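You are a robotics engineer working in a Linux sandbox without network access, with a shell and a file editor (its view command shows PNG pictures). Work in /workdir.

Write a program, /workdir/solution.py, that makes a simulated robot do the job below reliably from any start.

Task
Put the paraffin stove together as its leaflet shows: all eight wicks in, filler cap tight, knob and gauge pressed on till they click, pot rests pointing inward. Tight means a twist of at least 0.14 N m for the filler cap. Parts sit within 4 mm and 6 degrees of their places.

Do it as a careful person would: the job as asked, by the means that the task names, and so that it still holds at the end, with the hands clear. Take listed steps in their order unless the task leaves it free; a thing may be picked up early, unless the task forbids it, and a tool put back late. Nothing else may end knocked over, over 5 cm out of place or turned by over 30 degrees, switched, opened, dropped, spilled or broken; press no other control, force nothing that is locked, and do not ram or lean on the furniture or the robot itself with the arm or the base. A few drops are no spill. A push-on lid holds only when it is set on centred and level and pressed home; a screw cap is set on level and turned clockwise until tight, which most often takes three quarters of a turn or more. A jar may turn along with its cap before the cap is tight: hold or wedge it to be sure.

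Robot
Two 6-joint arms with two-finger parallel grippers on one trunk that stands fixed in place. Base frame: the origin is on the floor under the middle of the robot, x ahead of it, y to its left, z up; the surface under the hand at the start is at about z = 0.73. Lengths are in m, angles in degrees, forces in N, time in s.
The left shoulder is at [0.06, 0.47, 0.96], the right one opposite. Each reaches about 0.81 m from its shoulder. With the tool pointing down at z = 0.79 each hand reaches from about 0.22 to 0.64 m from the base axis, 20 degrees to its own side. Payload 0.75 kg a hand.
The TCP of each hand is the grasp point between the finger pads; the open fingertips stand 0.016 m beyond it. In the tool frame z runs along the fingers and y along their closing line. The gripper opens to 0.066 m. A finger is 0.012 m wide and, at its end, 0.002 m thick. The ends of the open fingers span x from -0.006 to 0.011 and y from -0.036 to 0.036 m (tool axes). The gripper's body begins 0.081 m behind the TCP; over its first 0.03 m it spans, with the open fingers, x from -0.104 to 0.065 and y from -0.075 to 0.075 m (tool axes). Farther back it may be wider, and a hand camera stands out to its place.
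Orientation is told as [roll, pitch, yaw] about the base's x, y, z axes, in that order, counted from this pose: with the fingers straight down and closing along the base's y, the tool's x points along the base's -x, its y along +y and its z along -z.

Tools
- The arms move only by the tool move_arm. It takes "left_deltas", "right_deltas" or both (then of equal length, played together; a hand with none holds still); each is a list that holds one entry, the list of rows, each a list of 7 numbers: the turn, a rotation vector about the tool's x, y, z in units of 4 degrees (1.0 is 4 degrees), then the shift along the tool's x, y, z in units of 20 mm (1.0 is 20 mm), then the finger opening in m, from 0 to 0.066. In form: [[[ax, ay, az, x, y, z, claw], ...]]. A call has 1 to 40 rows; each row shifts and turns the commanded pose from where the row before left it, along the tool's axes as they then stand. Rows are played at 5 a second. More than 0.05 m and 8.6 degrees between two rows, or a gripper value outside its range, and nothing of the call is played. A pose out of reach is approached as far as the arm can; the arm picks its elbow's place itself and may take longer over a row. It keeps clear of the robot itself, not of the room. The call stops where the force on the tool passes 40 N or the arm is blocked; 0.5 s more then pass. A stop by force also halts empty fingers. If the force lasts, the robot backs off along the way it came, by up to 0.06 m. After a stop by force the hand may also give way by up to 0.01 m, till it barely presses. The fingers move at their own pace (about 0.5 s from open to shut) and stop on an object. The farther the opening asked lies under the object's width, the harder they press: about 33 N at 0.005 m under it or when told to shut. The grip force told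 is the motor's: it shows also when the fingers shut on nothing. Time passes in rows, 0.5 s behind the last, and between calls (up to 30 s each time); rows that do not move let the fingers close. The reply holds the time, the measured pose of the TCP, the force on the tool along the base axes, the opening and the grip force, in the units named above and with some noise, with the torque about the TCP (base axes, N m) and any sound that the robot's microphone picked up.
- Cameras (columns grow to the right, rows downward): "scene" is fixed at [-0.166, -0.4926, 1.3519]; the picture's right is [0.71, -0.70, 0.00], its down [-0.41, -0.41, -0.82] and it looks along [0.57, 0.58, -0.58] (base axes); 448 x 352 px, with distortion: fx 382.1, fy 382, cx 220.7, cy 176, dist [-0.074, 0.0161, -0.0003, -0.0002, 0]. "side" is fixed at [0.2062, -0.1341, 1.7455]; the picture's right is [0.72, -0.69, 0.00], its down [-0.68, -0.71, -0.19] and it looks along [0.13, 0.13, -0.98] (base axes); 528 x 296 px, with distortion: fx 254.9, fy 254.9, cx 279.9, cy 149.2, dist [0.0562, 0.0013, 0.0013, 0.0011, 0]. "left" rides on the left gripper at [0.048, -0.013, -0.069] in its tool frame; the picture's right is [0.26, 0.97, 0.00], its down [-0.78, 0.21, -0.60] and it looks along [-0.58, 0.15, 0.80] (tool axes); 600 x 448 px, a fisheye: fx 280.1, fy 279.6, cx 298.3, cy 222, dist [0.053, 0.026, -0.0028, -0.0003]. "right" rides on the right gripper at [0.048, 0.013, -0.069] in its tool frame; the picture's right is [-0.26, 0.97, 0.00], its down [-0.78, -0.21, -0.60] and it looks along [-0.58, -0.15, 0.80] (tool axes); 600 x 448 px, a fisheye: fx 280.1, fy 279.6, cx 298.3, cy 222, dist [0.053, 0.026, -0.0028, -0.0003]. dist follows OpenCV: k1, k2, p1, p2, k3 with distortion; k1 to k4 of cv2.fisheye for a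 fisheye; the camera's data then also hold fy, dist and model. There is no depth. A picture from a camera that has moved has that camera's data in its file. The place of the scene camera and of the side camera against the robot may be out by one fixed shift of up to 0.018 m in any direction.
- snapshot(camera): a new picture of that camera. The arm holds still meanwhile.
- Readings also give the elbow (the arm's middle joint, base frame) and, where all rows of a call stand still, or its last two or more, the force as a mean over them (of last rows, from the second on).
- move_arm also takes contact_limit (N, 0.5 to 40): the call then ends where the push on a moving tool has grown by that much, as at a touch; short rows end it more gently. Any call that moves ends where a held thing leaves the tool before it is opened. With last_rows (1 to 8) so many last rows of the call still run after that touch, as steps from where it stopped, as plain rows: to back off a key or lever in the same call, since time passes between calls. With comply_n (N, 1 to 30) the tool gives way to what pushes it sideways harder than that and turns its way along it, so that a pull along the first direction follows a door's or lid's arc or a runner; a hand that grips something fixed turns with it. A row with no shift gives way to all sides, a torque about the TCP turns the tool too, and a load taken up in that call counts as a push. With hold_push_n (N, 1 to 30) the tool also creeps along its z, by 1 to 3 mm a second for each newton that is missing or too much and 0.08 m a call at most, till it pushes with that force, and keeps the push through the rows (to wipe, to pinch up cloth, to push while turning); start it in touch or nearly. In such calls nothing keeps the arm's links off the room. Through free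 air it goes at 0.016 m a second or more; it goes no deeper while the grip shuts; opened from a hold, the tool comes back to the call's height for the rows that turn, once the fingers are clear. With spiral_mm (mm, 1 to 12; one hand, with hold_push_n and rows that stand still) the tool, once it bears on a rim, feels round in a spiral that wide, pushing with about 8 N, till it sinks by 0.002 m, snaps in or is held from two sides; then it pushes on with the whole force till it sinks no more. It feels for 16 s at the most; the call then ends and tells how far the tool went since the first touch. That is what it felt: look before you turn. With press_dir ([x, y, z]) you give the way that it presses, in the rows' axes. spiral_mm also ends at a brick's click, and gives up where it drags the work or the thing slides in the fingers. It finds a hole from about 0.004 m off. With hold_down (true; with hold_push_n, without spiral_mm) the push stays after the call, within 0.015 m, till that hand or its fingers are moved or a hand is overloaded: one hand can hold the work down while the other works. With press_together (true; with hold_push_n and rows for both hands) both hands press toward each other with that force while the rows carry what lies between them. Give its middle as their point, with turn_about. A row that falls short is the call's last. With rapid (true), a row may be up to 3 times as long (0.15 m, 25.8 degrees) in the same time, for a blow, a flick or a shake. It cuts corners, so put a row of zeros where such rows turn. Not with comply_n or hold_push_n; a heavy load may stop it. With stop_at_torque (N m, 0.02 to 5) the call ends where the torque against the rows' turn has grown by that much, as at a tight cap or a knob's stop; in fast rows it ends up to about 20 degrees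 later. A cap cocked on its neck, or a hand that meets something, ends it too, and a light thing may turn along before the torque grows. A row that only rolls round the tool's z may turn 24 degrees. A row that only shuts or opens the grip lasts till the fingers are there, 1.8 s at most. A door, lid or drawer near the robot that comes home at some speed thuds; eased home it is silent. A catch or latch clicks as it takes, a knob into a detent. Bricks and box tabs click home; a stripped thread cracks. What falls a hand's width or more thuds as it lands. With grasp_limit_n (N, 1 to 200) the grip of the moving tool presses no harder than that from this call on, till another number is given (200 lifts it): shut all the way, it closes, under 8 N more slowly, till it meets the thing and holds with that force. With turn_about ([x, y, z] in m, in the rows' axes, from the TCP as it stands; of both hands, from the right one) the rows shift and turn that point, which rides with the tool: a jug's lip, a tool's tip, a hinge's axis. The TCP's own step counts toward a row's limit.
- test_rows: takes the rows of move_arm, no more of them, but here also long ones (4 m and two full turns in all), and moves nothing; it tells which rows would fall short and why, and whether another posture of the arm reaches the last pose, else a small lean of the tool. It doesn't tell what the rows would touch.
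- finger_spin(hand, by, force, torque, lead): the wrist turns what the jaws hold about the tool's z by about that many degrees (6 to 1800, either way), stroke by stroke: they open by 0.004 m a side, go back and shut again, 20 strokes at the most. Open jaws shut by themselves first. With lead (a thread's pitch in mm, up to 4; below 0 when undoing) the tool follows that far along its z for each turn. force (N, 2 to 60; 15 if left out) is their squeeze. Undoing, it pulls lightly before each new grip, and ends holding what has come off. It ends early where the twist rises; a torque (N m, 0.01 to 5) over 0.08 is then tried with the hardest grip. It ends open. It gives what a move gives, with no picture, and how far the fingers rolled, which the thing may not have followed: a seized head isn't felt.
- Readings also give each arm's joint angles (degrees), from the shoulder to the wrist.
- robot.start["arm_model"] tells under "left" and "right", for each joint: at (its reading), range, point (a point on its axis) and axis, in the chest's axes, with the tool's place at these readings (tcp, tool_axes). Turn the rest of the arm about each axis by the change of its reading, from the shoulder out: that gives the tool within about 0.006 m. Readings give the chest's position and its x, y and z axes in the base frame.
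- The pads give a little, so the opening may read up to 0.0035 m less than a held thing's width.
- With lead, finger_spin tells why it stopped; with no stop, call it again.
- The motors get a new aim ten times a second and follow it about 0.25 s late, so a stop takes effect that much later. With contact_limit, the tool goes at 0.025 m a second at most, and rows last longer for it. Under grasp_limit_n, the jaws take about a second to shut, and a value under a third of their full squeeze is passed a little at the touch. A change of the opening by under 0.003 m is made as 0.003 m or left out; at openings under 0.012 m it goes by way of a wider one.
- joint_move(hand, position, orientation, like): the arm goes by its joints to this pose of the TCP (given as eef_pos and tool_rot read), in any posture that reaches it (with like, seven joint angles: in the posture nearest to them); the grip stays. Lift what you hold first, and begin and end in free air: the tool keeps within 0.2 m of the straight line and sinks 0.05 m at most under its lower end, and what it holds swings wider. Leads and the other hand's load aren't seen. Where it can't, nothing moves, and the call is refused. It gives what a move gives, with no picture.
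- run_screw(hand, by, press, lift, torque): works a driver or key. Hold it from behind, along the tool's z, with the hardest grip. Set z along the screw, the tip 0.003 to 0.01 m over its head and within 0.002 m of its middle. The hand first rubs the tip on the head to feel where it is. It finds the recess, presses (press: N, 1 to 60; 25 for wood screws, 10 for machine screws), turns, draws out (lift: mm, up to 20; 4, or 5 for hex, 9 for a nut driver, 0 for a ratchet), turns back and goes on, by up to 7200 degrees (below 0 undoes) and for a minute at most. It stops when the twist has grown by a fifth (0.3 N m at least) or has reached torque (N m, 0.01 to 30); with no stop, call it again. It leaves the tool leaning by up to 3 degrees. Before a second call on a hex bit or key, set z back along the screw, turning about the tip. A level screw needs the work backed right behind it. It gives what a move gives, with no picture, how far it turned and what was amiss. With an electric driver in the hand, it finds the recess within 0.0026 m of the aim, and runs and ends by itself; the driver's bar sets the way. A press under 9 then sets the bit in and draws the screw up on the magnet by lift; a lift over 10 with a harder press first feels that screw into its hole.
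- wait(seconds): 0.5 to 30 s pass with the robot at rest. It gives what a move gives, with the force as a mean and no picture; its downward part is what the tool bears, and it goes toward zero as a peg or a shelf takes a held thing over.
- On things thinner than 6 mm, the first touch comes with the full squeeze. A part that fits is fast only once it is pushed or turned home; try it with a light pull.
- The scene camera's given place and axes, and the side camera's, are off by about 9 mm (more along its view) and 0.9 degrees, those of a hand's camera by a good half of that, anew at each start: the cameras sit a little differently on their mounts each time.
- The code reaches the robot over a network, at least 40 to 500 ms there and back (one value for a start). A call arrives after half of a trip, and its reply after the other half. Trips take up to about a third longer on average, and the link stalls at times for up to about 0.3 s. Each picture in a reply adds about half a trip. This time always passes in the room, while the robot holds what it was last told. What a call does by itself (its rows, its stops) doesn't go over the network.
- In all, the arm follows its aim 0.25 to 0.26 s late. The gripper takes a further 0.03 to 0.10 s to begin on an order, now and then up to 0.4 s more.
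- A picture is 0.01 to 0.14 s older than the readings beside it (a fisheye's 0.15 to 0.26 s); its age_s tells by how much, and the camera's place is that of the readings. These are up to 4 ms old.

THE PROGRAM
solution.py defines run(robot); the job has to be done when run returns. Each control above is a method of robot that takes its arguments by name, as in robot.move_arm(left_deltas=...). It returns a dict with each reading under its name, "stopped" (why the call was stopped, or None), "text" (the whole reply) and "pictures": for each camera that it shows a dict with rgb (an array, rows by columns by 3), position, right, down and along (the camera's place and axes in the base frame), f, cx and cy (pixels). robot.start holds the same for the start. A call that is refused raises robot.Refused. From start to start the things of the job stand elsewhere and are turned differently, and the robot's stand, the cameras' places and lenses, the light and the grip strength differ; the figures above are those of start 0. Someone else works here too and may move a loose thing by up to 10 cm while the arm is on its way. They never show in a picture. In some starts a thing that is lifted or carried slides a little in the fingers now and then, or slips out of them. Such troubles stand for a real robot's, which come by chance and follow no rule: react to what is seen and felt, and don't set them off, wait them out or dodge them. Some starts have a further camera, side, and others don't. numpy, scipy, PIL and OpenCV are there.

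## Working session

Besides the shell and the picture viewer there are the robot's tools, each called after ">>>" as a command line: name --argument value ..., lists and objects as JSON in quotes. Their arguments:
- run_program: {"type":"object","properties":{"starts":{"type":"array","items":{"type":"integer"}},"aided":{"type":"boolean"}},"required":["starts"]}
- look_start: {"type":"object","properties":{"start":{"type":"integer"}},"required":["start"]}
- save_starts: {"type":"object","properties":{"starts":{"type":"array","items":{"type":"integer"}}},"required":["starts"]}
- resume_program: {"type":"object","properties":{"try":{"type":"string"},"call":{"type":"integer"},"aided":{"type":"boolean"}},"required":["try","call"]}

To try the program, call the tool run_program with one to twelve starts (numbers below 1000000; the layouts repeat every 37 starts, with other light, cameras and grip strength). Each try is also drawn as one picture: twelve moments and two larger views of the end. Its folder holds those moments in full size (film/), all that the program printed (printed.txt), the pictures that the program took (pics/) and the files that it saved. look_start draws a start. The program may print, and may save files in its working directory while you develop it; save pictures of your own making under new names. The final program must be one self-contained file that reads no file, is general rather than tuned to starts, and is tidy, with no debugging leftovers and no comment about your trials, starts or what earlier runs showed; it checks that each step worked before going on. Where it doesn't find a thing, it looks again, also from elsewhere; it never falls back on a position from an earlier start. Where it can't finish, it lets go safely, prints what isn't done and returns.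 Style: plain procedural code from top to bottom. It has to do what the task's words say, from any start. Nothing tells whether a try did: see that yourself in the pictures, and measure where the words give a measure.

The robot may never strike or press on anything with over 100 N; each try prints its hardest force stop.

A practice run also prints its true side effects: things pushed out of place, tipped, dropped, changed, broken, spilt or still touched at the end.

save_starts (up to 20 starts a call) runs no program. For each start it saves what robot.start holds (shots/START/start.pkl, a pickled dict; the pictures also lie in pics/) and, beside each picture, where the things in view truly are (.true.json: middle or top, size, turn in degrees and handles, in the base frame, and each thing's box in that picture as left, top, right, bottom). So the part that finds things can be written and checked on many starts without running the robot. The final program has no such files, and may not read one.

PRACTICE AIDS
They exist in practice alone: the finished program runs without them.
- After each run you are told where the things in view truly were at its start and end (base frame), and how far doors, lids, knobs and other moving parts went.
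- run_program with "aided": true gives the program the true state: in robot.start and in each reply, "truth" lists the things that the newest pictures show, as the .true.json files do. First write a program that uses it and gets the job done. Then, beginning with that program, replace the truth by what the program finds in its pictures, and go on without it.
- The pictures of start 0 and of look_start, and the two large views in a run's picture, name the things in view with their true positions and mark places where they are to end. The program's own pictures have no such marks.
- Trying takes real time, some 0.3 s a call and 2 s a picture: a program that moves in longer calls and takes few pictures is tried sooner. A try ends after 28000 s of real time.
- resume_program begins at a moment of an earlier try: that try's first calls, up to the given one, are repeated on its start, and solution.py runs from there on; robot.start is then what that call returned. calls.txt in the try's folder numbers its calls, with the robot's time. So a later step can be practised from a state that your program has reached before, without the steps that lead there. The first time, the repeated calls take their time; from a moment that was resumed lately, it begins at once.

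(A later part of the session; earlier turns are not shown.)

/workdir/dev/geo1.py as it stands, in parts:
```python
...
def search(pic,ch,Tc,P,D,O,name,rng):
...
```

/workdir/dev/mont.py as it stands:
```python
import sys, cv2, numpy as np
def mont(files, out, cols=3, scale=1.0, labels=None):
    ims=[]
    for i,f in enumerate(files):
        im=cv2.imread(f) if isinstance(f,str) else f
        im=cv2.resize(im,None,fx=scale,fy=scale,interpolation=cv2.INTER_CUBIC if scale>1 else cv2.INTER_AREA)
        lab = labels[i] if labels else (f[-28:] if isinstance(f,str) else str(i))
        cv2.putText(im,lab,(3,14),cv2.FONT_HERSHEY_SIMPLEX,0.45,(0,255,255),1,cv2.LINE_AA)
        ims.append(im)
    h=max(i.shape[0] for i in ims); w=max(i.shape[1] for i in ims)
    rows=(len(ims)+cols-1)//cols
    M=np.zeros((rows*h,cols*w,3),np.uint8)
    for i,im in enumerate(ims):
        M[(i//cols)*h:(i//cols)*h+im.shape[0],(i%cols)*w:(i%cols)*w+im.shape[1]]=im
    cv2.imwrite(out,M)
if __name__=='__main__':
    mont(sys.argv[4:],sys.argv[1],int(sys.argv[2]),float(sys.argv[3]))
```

View /workdir/v/m.jpg

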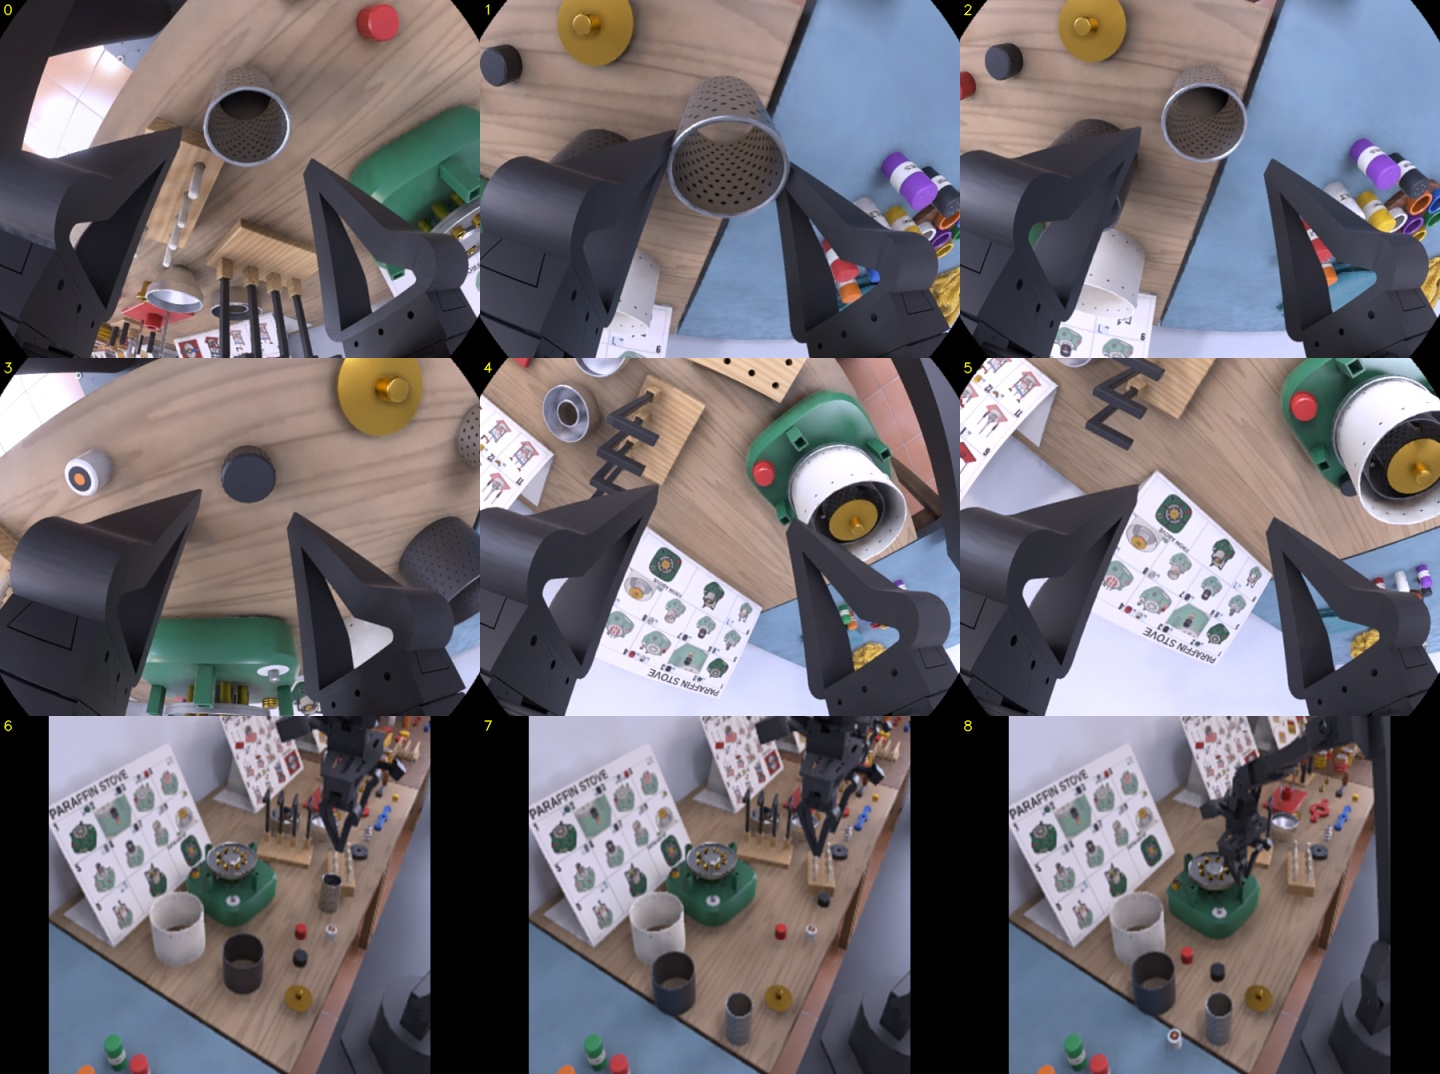

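```bash
cd /workdir && cp solution.py final_057.py && cat > solution.py <<'EOF'
def run(robot):
    print(robot.start.get("text", "")[:900])
    for camera in ("scene", "left"):
        r = robot.snapshot(camera=camera)
        print(camera, [(t["name"], [round(float(v), 3) for v in t["centre"]]) for t in r["truth"] if "wick " not in t["name"] + " " or "knob" in t["name"] if "rest" not in t["name"]])
EOF
```

```text
(no output)
```

>>> resume_program --try "057_start204" --call 81 --aided true

```text
start 204: the program ran to its end; ended at 175 s after 2 calls; force stops 0; side effects: ps filler is still touched; picture: runs/058_start204/film.png
truly, at the start (base frame, m): stove tank middle [0.56, 0.213, 0.78], turned 80.0 degrees; stove wick middle [0.295, 0.04, 0.767], turned 21.0 degrees; stove wick middle [0.329, 0.053, 0.767], turned 21.0 degrees; stove wick middle [0.308, 0.006, 0.767], turned 21.0 degrees; stove wick middle [0.342, 0.019, 0.767], turned 21.0 degrees; stove wick middle [0.321, -0.027, 0.767], turned 21.0 degrees; stove wick middle [0.355, -0.014, 0.767], turned 21.0 degrees; stove wick middle [0.334, -0.061, 0.767], turned 21.0 degrees; stove wick middle [0.367, -0.048, 0.767], turned 21.0 degrees; inner sleeve middle [0.318, 0.119, 0.767], turned 4.0 degrees; outer sleeve middle [0.404, 0.412, 0.764], turned 85.0 degrees; heat shield middle [0.576, 0.419, 0.774], turned -88.0 degrees; flame spreader middle [0.275, 0.403, 0.743], turned -164.0 degrees; pot rest middle [0.451, -0.031, 0.819], turned -76.0 degrees; pot rest middle [0.492, -0.02, 0.819], turned -76.0 degrees; pot rest middle [0.532, -0.01, 0.819], turned -76.0 degrees
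truly, at the end (base frame, m): stove tank middle [0.56, 0.213, 0.78], turned 80.0 degrees; stove wick middle [0.295, 0.04, 0.767], turned 21.0 degrees; stove wick middle [0.329, 0.053, 0.767], turned 21.0 degrees; stove wick middle [0.308, 0.006, 0.767], turned 21.0 degrees; stove wick middle [0.342, 0.019, 0.767], turned 21.0 degrees; stove wick middle [0.321, -0.027, 0.767], turned 21.0 degrees; stove wick middle [0.355, -0.014, 0.767], turned 21.0 degrees; stove wick middle [0.334, -0.061, 0.767], turned 21.0 degrees; stove wick middle [0.367, -0.048, 0.767], turned 21.0 degrees; inner sleeve middle [0.315, 0.503, 0.767], turned 64.0 degrees; outer sleeve middle [0.437, 0.486, 0.764], turned 85.0 degrees; heat shield middle [0.576, 0.419, 0.774], turned -88.0 degrees; flame spreader middle [0.275, 0.403, 0.743], turned -164.0 degrees; pot rest middle [0.451, -0.031, 0.819], turned -76.0 degrees; pot rest middle [0.492, -0.02, 0.819], turned -76.0 degrees; pot rest middle [0.532, -0.01, 0.819], turned -76.0 degrees
clock: 173.9
left_eef_pos: [0.317, 0.3126, 0.774]
left_tool_rot: [1.7, 1.1, -33.3]
left_wrist_force: [0.0, -0.4, -3.1]
left_mean force: [0.53, -0.07, -4.09]
left_ft_torque: [-0.06, -0.05, 0.03]
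left_grip_width: 0.0306
left_grip_force: 33.2
left_joint angles: [32.6, 17.4, 0.0, 130.7, -3.2, 33.0, 1.9]
left_elbow: [0.1828, 0.391, 1.2281]
right_eef_pos: [0.2369, -0.4011, 1.0768]
right_tool_rot: [0.1, 0.5, -0.3]
right_wrist_force: [0.1, -0.3, 0.2]
right_mean force: [-0.2, 0.09, 0.37]
right_ft_torque: [0.0, -0.04, 0.05]
right_grip_width: 0.066
right_grip_force: 0.0
right_joint angles: [21.0, -31.7, 0.0, 115.9, 0.3, 96.2, 21.2]
right_elbow: [-0.04, -0.5078, 1.247]
left joints allow a turn about the tool's z of: [170.0, -170.0]
chest position: [0.0001, -0.0, 0.9599]
chest axes: [[1.0, 0.0, 0.0], [0.0, 1.0, 0.0], [0.0, 0.0, 1.0]]
scene [('stove tank', [0.56, 0.213, 0.78]), ('inner sleeve', [0.315, 0.503, 0.767]), ('outer sleeve', [0.437, 0.486, 0.764]), ('heat shield', [0.576, 0.419, 0.774]), ('flame spreader', [0.275, 0.403, 0.743])]
left [('stove tank', [0.56, 0.213, 0.78]), ('inner sleeve', [0.315, 0.503, 0.767]), ('outer sleeve', [0.437, 0.486, 0.764]), ('heat shield', [0.576, 0.419, 0.774]), ('flame spreader', [0.275, 0.403, 0.743])]
```

>>> resume_program --try "057_start204" --call 82 --aided true

```text
start 204: the program ran to its end; ended at 180 s after 2 calls; force stops 1, the hardest at 40 N; side effects: ps outer is still touched; ps filler is still touched; picture: runs/059_start204/film.png
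truly, at the start (base frame, m): stove tank middle [0.56, 0.213, 0.78], turned 80.0 degrees; stove wick middle [0.295, 0.04, 0.767], turned 21.0 degrees; stove wick middle [0.329, 0.053, 0.767], turned 21.0 degrees; stove wick middle [0.308, 0.006, 0.767], turned 21.0 degrees; stove wick middle [0.342, 0.019, 0.767], turned 21.0 degrees; stove wick middle [0.321, -0.027, 0.767], turned 21.0 degrees; stove wick middle [0.355, -0.014, 0.767], turned 21.0 degrees; stove wick middle [0.334, -0.061, 0.767], turned 21.0 degrees; stove wick middle [0.367, -0.048, 0.767], turned 21.0 degrees; inner sleeve middle [0.318, 0.119, 0.767], turned 4.0 degrees; outer sleeve middle [0.404, 0.412, 0.764], turned 85.0 degrees; heat shield middle [0.576, 0.419, 0.774], turned -88.0 degrees; flame spreader middle [0.275, 0.403, 0.743], turned -164.0 degrees; pot rest middle [0.451, -0.031, 0.819], turned -76.0 degrees; pot rest middle [0.492, -0.02, 0.819], turned -76.0 degrees; pot rest middle [0.532, -0.01, 0.819], turned -76.0 degrees
truly, at the end (base frame, m): stove tank middle [0.56, 0.213, 0.78], turned 80.0 degrees; stove wick middle [0.295, 0.04, 0.767], turned 21.0 degrees; stove wick middle [0.329, 0.053, 0.767], turned 21.0 degrees; stove wick middle [0.308, 0.006, 0.767], turned 21.0 degrees; stove wick middle [0.342, 0.019, 0.767], turned 21.0 degrees; stove wick middle [0.321, -0.027, 0.767], turned 21.0 degrees; stove wick middle [0.355, -0.014, 0.767], turned 21.0 degrees; stove wick middle [0.334, -0.061, 0.767], turned 21.0 degrees; stove wick middle [0.367, -0.048, 0.767], turned 21.0 degrees; inner sleeve middle [0.315, 0.503, 0.767], turned 64.0 degrees; outer sleeve middle [0.466, 0.505, 0.764], turned 85.0 degrees; heat shield middle [0.576, 0.419, 0.774],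 turned -88.0 degrees; flame spreader middle [0.275, 0.403, 0.743], turned -164.0 degrees; pot rest middle [0.451, -0.031, 0.819], turned -76.0 degrees; pot rest middle [0.492, -0.02, 0.819], turned -76.0 degrees; pot rest middle [0.532, -0.01, 0.819], turned -76.0 degrees
clock: 179.0
left_eef_pos: [0.4192, 0.517, 0.8137]
left_tool_rot: [1.4, -2.9, 11.7]
left_wrist_force: [-1.6, -0.5, 3.7]
left_ft_torque: [-0.05, 0.1, -0.05]
left_grip_width: 0.0304
left_grip_force: 33.0
left_joint angles: [-6.6, 17.0, 0.0, 119.1, -2.4, 41.2, 6.9]
left_elbow: [0.2041, 0.487, 1.2291]
right_eef_pos: [0.2367, -0.4011, 1.0769]
right_tool_rot: [0.1, 0.5, -0.3]
right_wrist_force: [-1.1, -0.1, -0.6]
right_ft_torque: [0.02, -0.05, -0.01]
right_grip_width: 0.066
right_grip_force: 0.0
right_joint angles: [21.0, -31.7, 0.0, 116.0, 0.3, 96.3, 21.2]
right_elbow: [-0.0399, -0.508, 1.247]
left joints allow a turn about the tool's z of: [180.0, -170.0]
chest position: [0.0, -0.0, 0.9599]
chest axes: [[1.0, 0.0, 0.0001], [0.0, 1.0, 0.0001], [-0.0001, -0.0001, 1.0]]
stops so far: 1, the hardest at 40 N
stopped in row 20 (left hand): the force on the tool passed its limit at 40 N (the readin
scene [('stove tank', [0.56, 0.213, 0.78]), ('inner sleeve', [0.315, 0.503, 0.767]), ('outer sleeve', [0.466, 0.505, 0.764]), ('heat shield', [0.576, 0.419, 0.774]), ('flame spreader', [0.275, 0.403, 0.743])]
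left [('stove tank', [0.56, 0.213, 0.78]), ('inner sleeve', [0.315, 0.503, 0.767]), ('outer sleeve', [0.466, 0.505, 0.764]), ('heat shield', [0.576, 0.419, 0.774]), ('flame spreader', [0.275, 0.403, 0.743])]
```

```bash
cd /workdir && cp final_057.py solution.py && python3 - <<'EOF'
import glob,re,collections
slips=collections.Counter(); hops=collections.Counter(); n=0; moved=[]
for f in sorted(glob.glob('runs/04[1-9]*/log.txt')+glob.glob('runs/05*/log.txt')):
    s=int(re.search(r'start(\d+)',f)[1])
    if s>=1000 or f[5:8] in('046','047','049','053'): continue
    n+=1; kind=None; last=''
    for l in open(f):
        m=re.match(r'\s*(\d+) hop (.+?) (left|right) cost',l)
        if m: kind=m[2]; hops[kind]+=1
        if 'TROUBLE' in l and 'left the tool' in l: slips[kind]+=1; print(f[5:-8],l[:5],kind,re.search(r'row \d+',l)[0]) if kind not in('pot rest',) else None
        if 'TROUBLE' in l and ('not where' in l or 'limit' in l): moved.append((f[5:-8],l.strip()[:90]))
print(n,'runs'); print({k:(slips[k],hops[k]) for k in hops})
for m in moved: print(*m)
EOF
```

```text
041_start13  585  inner sleeve row 8
041_start13  668  heat shield row 7
043_start101  156  heat shield row 5
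043_start25  158  heat shield row 5
045_start48  738  flame spreader row 16
045_start48  785  flame spreader row 15
045_start52  610  inner sleeve row 7
048_start57  611  inner sleeve row 7
048_start66  702  outer sleeve row 8
054_start86  682  inner sleeve row 7
055_start94  621  inner sleeve row 10
055_start94  724  heat shield row 6
055_start94  796  flame spreader row 6
056_start150  706  heat shield row 5
122 runs
{'cap': (0, 181), 'knob': (0, 188), 'gauge': (0, 166), 'wick': (0, 725), 'inner sleeve': (5, 135), 'outer sleeve': (1, 126), 'heat shield': (5, 132), 'flame spreader': (3, 179), 'pot rest': (10, 600)}
041_start13 851 TROUBLE the tank is not where it was
041_start13 937 TROUBLE the tank is not where it was
041_start13 1515 TROUBLE the pot rest is not where it was
041_start25 231 TROUBLE the gauge is not where it was
041_start26 166 TROUBLE the cap is not where it was
041_start27 345 TROUBLE the wick is not where it was
041_start29 812 TROUBLE the tank is not where it was
041_start29 1880 TROUBLE the pot rest is not where it was
041_start29 1928 TROUBLE the pot rest is not where it was
041_start30 59 TROUBLE the flame spreader is not where it was
041_start30 1059 TROUBLE the pot rest is not where it was
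041_start30 1139 TROUBLE the pot rest is not where it was
041_start30 1187 TROUBLE the pot rest is not where it was
041_start32 219 TROUBLE the gauge is not where it was
041_start33 636 TROUBLE the heat shield is not where it was
041_start34 272 TROUBLE the knob is not where it was
041_start35 89 TROUBLE the gauge is not where it was
041_start35 719 TROUBLE the tank is not where it was
041_start35 793 TROUBLE the tank is not where it was
042_start13 268 TROUBLE the tank is not where it was
042_start13 375 TROUBLE the tank is not where it was
042_start25 323 TROUBLE the pot rest is not where it was
042_start26 448 TROUBLE the tank is not where it was
042_start29 858 TROUBLE the pot rest is not where it was
042_start29 947 TROUBLE the pot rest is not where it was
042_start29 1002 TROUBLE the pot rest is not where it was
042_start29 1057 TROUBLE the pot rest is not where it was
042_start30 386 TROUBLE the pot rest is not where it was
042_start30 424 TROUBLE the pot rest is not where it was
042_start33 381 TROUBLE the pot rest is not where it was
042_start33 436 TROUBLE the pot rest is not where it was
042_start33 491 TROUBLE the pot rest is not where it was
042_start33 546 TROUBLE the pot rest is not where it was
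042_start35 59 TROUBLE the flame spreader is not where it was
043_start100 193 TROUBLE the pot rest is not where it was
043_start100 231 TROUBLE the pot rest is not where it was
043_start100 285 TROUBLE the pot rest is not where it was
043_start100 339 TROUBLE the pot rest is not where it was
043_start100 393 TROUBLE the pot rest is not where it was
043_start102 74 TROUBLE the flame spreader is not where it was
043_start13 90 TROUBLE the tank is not where it was
043_start25 195 TROUBLE the heat shield is not where it was
043_start25 248 TROUBLE the heat shield is not where it was
043_start25 301 TROUBLE the heat shield is not where it was
043_start25 354 TROUBLE the heat shield is not where it was
043_start26 74 TROUBLE the outer sleeve is not where it was
044_start37 59 TROUBLE the outer sleeve is not where it was
044_start37 179 TROUBLE the tank is not where it was
044_start39 258 TROUBLE the tank is not where it was
044_start39 311 TROUBLE the tank is not where it was
044_start39 380 TROUBLE the tank is not where it was
044_start39 476 TROUBLE the tank is not where it was
044_start39 546 TROUBLE the tank is not where it was
045_start46 747 TROUBLE the outer sleeve is not where it was
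045_start46 784 TROUBLE the outer sleeve is not where it was
045_start48 840 TROUBLE the flame spreader is not where it was
045_start48 897 TROUBLE the flame spreader is not where it was
045_start48 954 TROUBLE the flame spreader is not where it was
045_start53 103 TROUBLE the tank is not where it was
045_start76 212 TROUBLE the gauge is not where it was
048_start57 653 TROUBLE the inner sleeve is not where it was
048_start57 731 TROUBLE the inner sleeve is not where it was
048_start57 809 TROUBLE the inner sleeve is not where it was
048_start57 887 TROUBLE the inner sleeve is not where it was
048_start57 949 TROUBLE the inner sleeve is not where it was
048_start57 1027 TROUBLE the inner sleeve is not where it was
048_start57 1105 TROUBLE the inner sleeve is not where it was
048_start60 313 TROUBLE the knob is not where it was
048_start60 352 TROUBLE the knob is not where it was
048_start60 407 TROUBLE the knob is not where it was
048_start60 462 TROUBLE the knob is not where it was
050_start68 321 TROUBLE the knob is not where it was
050_start69 148 TROUBLE the outer sleeve is not where it was
050_start72 790 TROUBLE the tank is not where it was
050_start74 61 TROUBLE the outer sleeve is not where it was
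052_start111 78 TROUBLE the cap is not where it was
052_start113 125 TROUBLE the tank is not where it was
052_start124 653 TROUBLE the outer sleeve is not where it was
054_start83 152 TROUBLE the tank is not where it was slid to
054_start83 191 TROUBLE the tank is not where it was
054_start83 246 TROUBLE the tank is not where it was
054_start83 301 TROUBLE the tank is not where it was
054_start83 364 TROUBLE the tank is not where it was slid to
054_start84 1116 TROUBLE the pot rest is not where it was
054_start85 661 TROUBLE the inner sleeve is not where it was
054_start88 693 TROUBLE the heat shield is not where it was
054_start89 1106 TROUBLE the pot rest is not where it was
054_start89 1162 TROUBLE the pot rest is not where it was
054_start89 1219 TROUBLE the pot rest is not where it was
054_start89 1276 TROUBLE the pot rest is not where it was
054_start89 1316 TROUBLE the pot rest is not where it was
054_start89 1373 TROUBLE the pot rest is not where it was
054_start89 1430 TROUBLE the pot rest is not where it was
054_start92 78 TROUBLE the inner sleeve is not where it was
054_start92 785 TROUBLE the pot rest is not where it was
054_start92 825 TROUBLE the pot rest is not where it was
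056_start130 61 TROUBLE the inner sleeve is not where it was
056_start145 172 TROUBLE the tank is not where it was
056_start150 125 TROUBLE the tank is not where it was
056_start152 61 TROUBLE the flame spreader is not where it was
```

```bash
cd /workdir && python3 - <<'EOF'
import sys,glob,cv2
sys.path.insert(0,'dev')
from mont import mont
fs=sorted(glob.glob('runs/057_start200/pics/*left.png'),key=lambda f:int(f.split('/')[-1].split('_')[0]))
ns=[int(f.split('/')[-1].split('_')[0]) for f in fs]; print(ns)
pick=[f for f,n in zip(fs,ns) if n>72]
ims=[cv2.imread(f) for f in pick[:26:3]][:9]
mont(ims,'v/m.jpg',3,0.8)
EOF
sed -n 58,100p runs/057_start200/calls.txt | tr '\n' ';'
```

```text
[0, 6, 9, 11, 14, 16, 19, 21, 24, 27, 29, 32, 35, 38, 78, 80, 82, 85, 87, 89, 92, 94, 96, 99, 130, 145, 148, 150, 152, 154, 156, 159, 182, 184, 186, 188, 199, 202, 204, 206, 208, 210, 212, 215, 217, 219, 221, 252, 254, 256, 258, 268, 270, 272, 274, 277, 279, 281, 283, 285, 287, 289, 319, 322, 324, 326, 337, 339, 341, 343, 345, 347, 349, 351, 353, 356, 358, 387, 389, 391, 394, 405, 407, 409, 412, 414, 416, 418, 439, 441, 443, 445, 456, 458, 460, 462, 464, 466, 468, 470, 472, 474, 476, 506, 508, 510, 512, 521, 523, 525, 527, 530, 532, 534, 536, 538, 540, 542, 571, 573, 575, 577]
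58 144.0 s move_arm;59 144.6 s snapshot;60 147.4 s move_arm;61 147.8 s snapshot;62 150.8 s move_arm;63 151.3 s snapshot;64 155.2 s move_arm;65 155.7 s snapshot;66 158.6 s move_arm;67 159.2 s snapshot;68 162.0 s move_arm;69 162.5 s snapshot;70 166.1 s move_arm;71 166.6 s snapshot;72 170.2 s move_arm;73 170.6 s snapshot;74 174.5 s move_arm;75 175.0 s snapshot;76 178.2 s move_arm;77 178.7 s snapshot;78 183.8 s move_arm;79 187.6 s move_arm;80 188.0 s snapshot;81 190.8 s move_arm;82 191.3 s snapshot;83 194.3 s move_arm;84 194.8 s snapshot;85 198.7 s move_arm;86 199.2 s snapshot;87 202.0 s move_arm;88 202.5 s snapshot;89 205.4 s move_arm;90 205.8 s snapshot;91 209.5 s move_arm;92 209.9 s snapshot;93 213.4 s move_arm;94 213.9 s snapshot;95 217.9 s move_arm;96 218.4 s snapshot;97 221.7 s move_arm;98 222.1 s snapshot;99 235.2 s joint_move;100 236.4 s joint_move;
```

View /workdir/v/m.jpg

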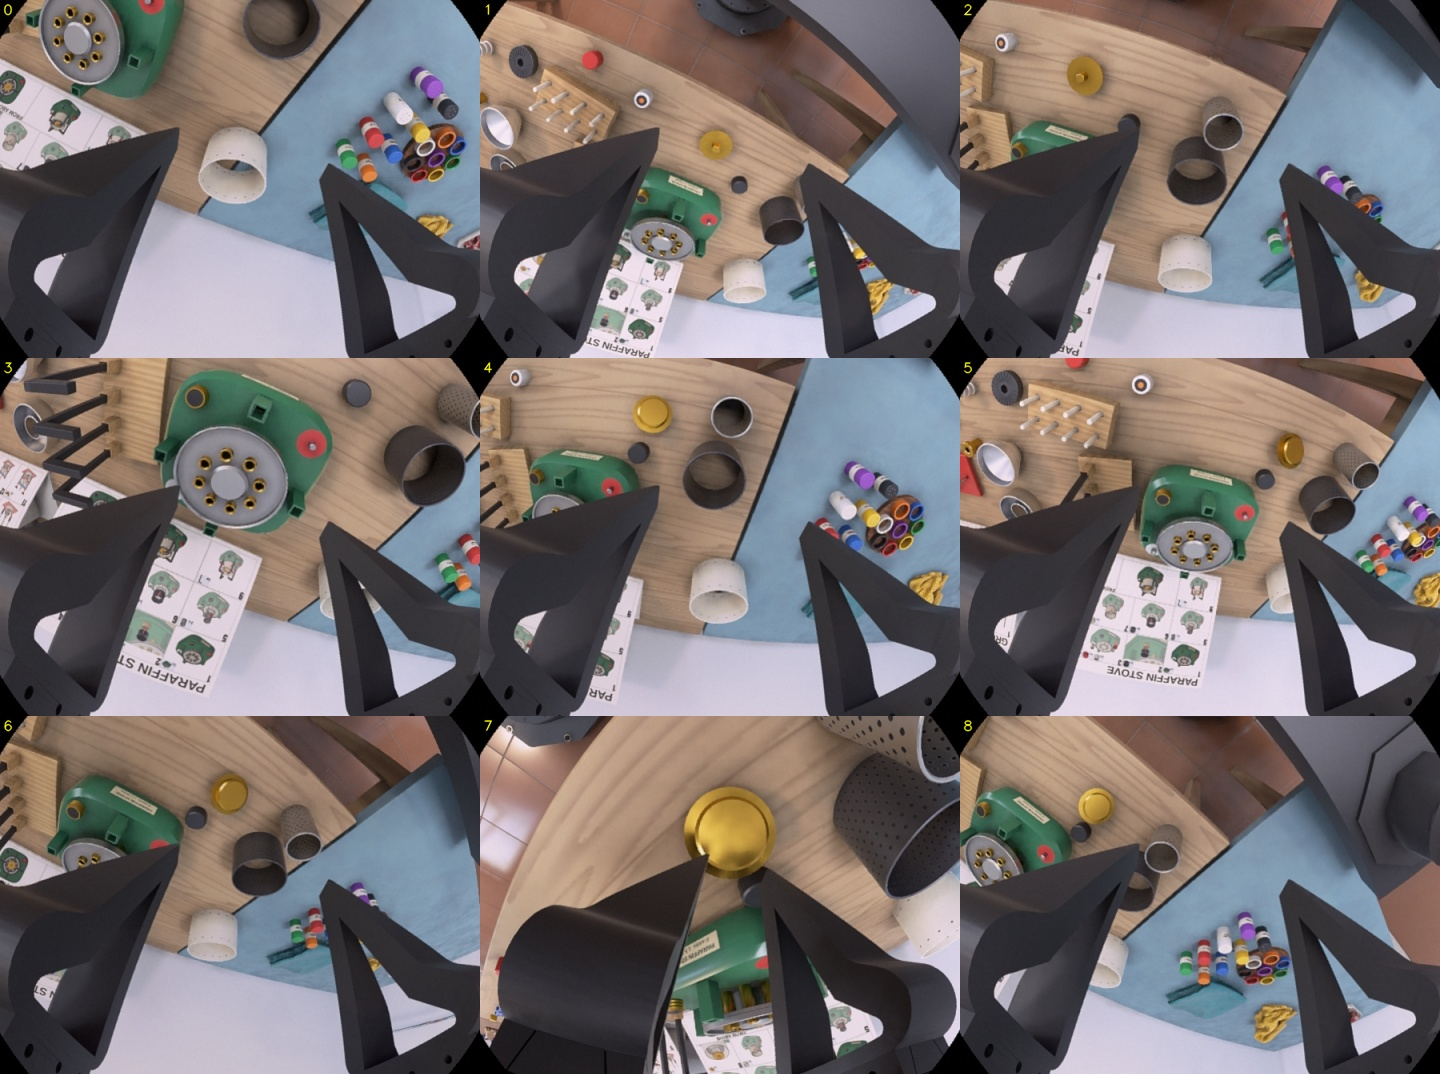

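```bash
cd /workdir && sed -n 100,160p runs/057_start200/calls.txt | tr '\n' ';'; echo; cat dev/stub.py; cat dev/main_res.py; cat dev/main_mix2.py | head -60; grep -n "on_side\|lying_spots\|corners_of" src/*.py | cut -c1-170
```

```text
100 236.4 s joint_move;101 241.6 s move_arm;102 246.9 s move_arm;103 247.4 s snapshot;104 250.2 s move_arm;105 252.6 s move_arm;106 254.3 s move_arm;107 257.1 s move_arm;108 261.0 s move_arm;109 262.1 s joint_move;110 263.4 s joint_move;111 264.9 s move_arm;112 267.4 s move_arm;113 271.4 s move_arm;114 272.7 s joint_move;115 276.7 s move_arm;116 277.2 s snapshot;117 280.1 s move_arm;118 280.5 s snapshot;119 283.6 s move_arm;120 284.1 s snapshot;121 287.9 s move_arm;122 288.4 s snapshot;123 291.2 s move_arm;124 291.6 s snapshot;125 294.5 s move_arm;126 295.0 s snapshot;127 298.9 s move_arm;128 299.3 s snapshot;129 303.8 s move_arm;130 307.8 s move_arm;131 308.4 s snapshot;132 311.1 s move_arm;133 311.8 s snapshot;134 314.9 s move_arm;135 315.4 s snapshot;136 319.2 s move_arm;137 319.7 s snapshot;138 322.5 s move_arm;139 323.0 s snapshot;140 325.8 s move_arm;141 326.2 s snapshot;142 330.3 s move_arm;143 330.9 s snapshot;144 337.7 s joint_move;145 339.1 s joint_move;146 345.1 s move_arm;147 349.2 s move_arm;148 349.7 s snapshot;149 353.9 s move_arm;150 354.4 s snapshot;151 358.5 s move_arm;152 359.1 s snapshot;153 363.6 s move_arm;154 364.1 s snapshot;155 367.4 s move_arm;156 369.6 s move_arm;157 371.5 s move_arm;158 372.8 s joint_move;159 375.0 s move_arm;160 377.3 s move_arm;
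import sys
sys.path.insert(0,'/workdir/dev')
from harness import run
# resumes at a "trouble" checkpoint named in dev/res.txt (start -> checkpoint)
_ck=dict(l.split() for l in open('/workdir/dev/res.txt'))[str(START)]
def set_up_arms(robot): resume(robot,_ck)
_first=['trouble' in glob.glob('/workdir/runs/'+_ck+'*')[0]]
def _step(parts):
    if _first[0]: _first[0]=False; raise Trouble("resumed")
    return fit_one(parts)
def assemble():
    for kind in dict.fromkeys(seat.kind for seat in world.seats):
        parts=[part for part in world.parts if part.kind==kind]
        while not all(p.fitted for p in parts): CHECKPOINT(kind); persist(_step,parts)
def main(robot): _run(robot)
# starts >= 1000: no wicks; a forced shift of the tank; test drops of the spreader and of one pot rest
if START>=1000:
    def assemble():
        survey(); lay_out_seats(); CHECKPOINT("surveyed"); persist(bring_tank)
        t0=world.tank[:2,3].copy(); want=0.06*turn('z',[0,90,-90][START%3])[:2,0]
        def forced():
            if length(world.tank[:2,3]-t0)>0.02: return True
            ok=shift_tank(lambda: 300*length(world.tank[:2,3]-t0-want)); LOG('FORCED shift',ok,world.tank[:2,3]-t0); return not ok
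        for seat in world.seats:
            if seat.kind=='gauge': persist(forced)
            if seat.kind!='wick':
                CHECKPOINT(seat.kind); persist(fit_one, [part for part in world.parts if part.kind == seat.kind])
    import collections
    _pick=pick; _n=collections.Counter(); _rng=np.random.default_rng(START); _armed=[None]; _send=send
    def pick(part,hand,hold):
        _pick(part,hand,hold); _n[part.kind]+=1
        if (part.kind,_n[part.kind]) in [('flame spreader',1),('pot rest',1+START%4)] and not lying(part.pose): _armed[0]=hand
    def send(hand,aims,grip=None,**o):
        if _armed[0]!=hand or len(aims)<10 or arms[hand].load is None: return _send(hand,aims,grip,**o)
        _armed[0]=None; arm=arms[hand]; k=int(_rng.integers(3,7)); aims=aims[:k+2]; LOG('DROP',arm.load.kind,k)
        frames=[linkage(hand,j)[0] for j in [arm.aim,*aims]]
        rows=[(to_vector(inverse(a)@b)/[4,4,4,.02,.02,.02]).tolist()+[0.0 if i<k else min(arm.width+0.012,OPEN)] for i,(a,b) in enumerate(zip(frames,frames[1:]))]
        reply=dict(world.robot.move_arm(**{hand+'_deltas':[rows]})); take_readings(reply); anchor(hand); reply['stopped']='dropped'; return reply
def main(robot): _run(robot)
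src/40_parts.py:105:def on_side(kind, place, yaw):
src/40_parts.py:122:    return [on_side(kind, place, yaws[xs.searchsorted(place[0]), ys.searchsorted(place[1])])
src/45_survey.py:143:    skin = np.concatenate([apply(part.pose, corners_of(part.kind)) for part in world.parts])
src/50_motion.py:50:        half = apply(inverse(level) @ frame, corners_of(kind)).max(axis=0)
src/50_motion.py:82:def corners_of(kind):
src/50_motion.py:100:    load = apply(tool @ arm.held, corners_of(arm.load.kind)) if loaded and arm.load else np.zeros((0, 3))
src/90_job.py:82:def lying_spots(part, flat=True):
src/90_job.py:84:    skin, rows = corners_of(part.kind), np.concatenate([solids(part), world.fences])
src/90_job.py:104:    flat = lying_spots(part) if lying(part.pose) else []
src/90_job.py:151:    rows, stations = solids(part), lying_spots(part) + lying_spots(part, False)
src/90_job.py:241:    skin = apply(frame, corners_of(part.kind))
src/90_job.py:242:    others = [apply(other.pose, corners_of(part.kind)) for other in world.parts if other.kind == part.kind and other is not part]
```

```bash
cd /workdir; cmp solution.py final_057.py && echo same; wc -l solution.py; ls dev dev/src; python3 dev/lint.py | tail -5
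```

```text
same
2317 solution.py
dev:
__pycache__
arm0.py
build.py
build_dev.py
cal.py
cam.py
collect.py
env.py
fing1.py
fing2.pkl
fing2.py
fr1.py
geo1.pkl
geo1.py
geo2.pkl
geo2.py
geo3.py
geo4.py
geo5.pkl
geo5.py
harness.py
hops.py
kin.py
lay.py
lg.sh
lib.py
lint.py
main.py
main_all.py
main_drop.py
main_mix.py
main_mix2.py
main_res.py
main_rests.py
mont.py
p26.sh
plot.py
prof.py
refit.py
reload.py
res.txt
sh.py
show.py
slides.py
stub.py
sub.py
sweep.py
t1.py
t10.py
t11.py
t12.py
t13.py
t14.py
t15.py
t16.py
t17.py
t18.py
t19.py
t2.py
t20.py
t21.py
t22.py
t23.py
t24.py
t25.py
t26.py
t27.py
t28.py
t29.py
t3.py
t30.py
t31.py
t32.py
t33.py
t34.py
t35.py
t36.py
t37.py
t38.py
t39.py
t4.py
t40.py
t41.py
t42.py
t43.py
t44.py
t45.py
t46.py
t47.py
t5.py
t6.py
t7.py
t8.py
t9.py
top.py
vw.py
wk.py
worlds
unused local outline_from view
unused local outline_from view
unused attrs []
long lines []
no docstring []ls: cannot access 'dev/src': No such file or directory
```

```bash
cd /workdir; ls; wc -l src/*; cat dev/build.py; cat dev/sub.py
```

```text
dev
final.py
final_057.py
pics
runs
shots
solution.py
src
src_041
src_044
src_045
src_048
src_050
src_052
src_052pre
src_054
src_055
src_056
start0
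v
   252 src/10_base.py
   276 src/20_camera.py
   139 src/30_calib.py
   225 src/40_parts.py
   154 src/45_survey.py
   239 src/50_motion.py
   107 src/60_plan.py
   422 src/70_carry.py
   176 src/80_tank.py
   363 src/90_job.py
  2353 total
import glob,re
s=''.join(open(f).read() for f in sorted(glob.glob('/workdir/src/*.py')))
s=''.join(l for l in s.splitlines(True) if not l.rstrip().endswith('#dev'))
open('/workdir/final.py','w').write(s); compile(s,'final','exec'); print(len(s.splitlines()),'lines', [w for w in ('LOG','SHOW(','TRUTH','CHECKPOINT') if w in s])
def sub(p,*pairs):
    p='/workdir/src/'+p; s=open(p).read()
    for a,b in zip(pairs[::2],pairs[1::2]):
        assert s.count(a)==1,(p,s.count(a),a); s=s.replace(a,b)
    open(p,'w').write(s)
```

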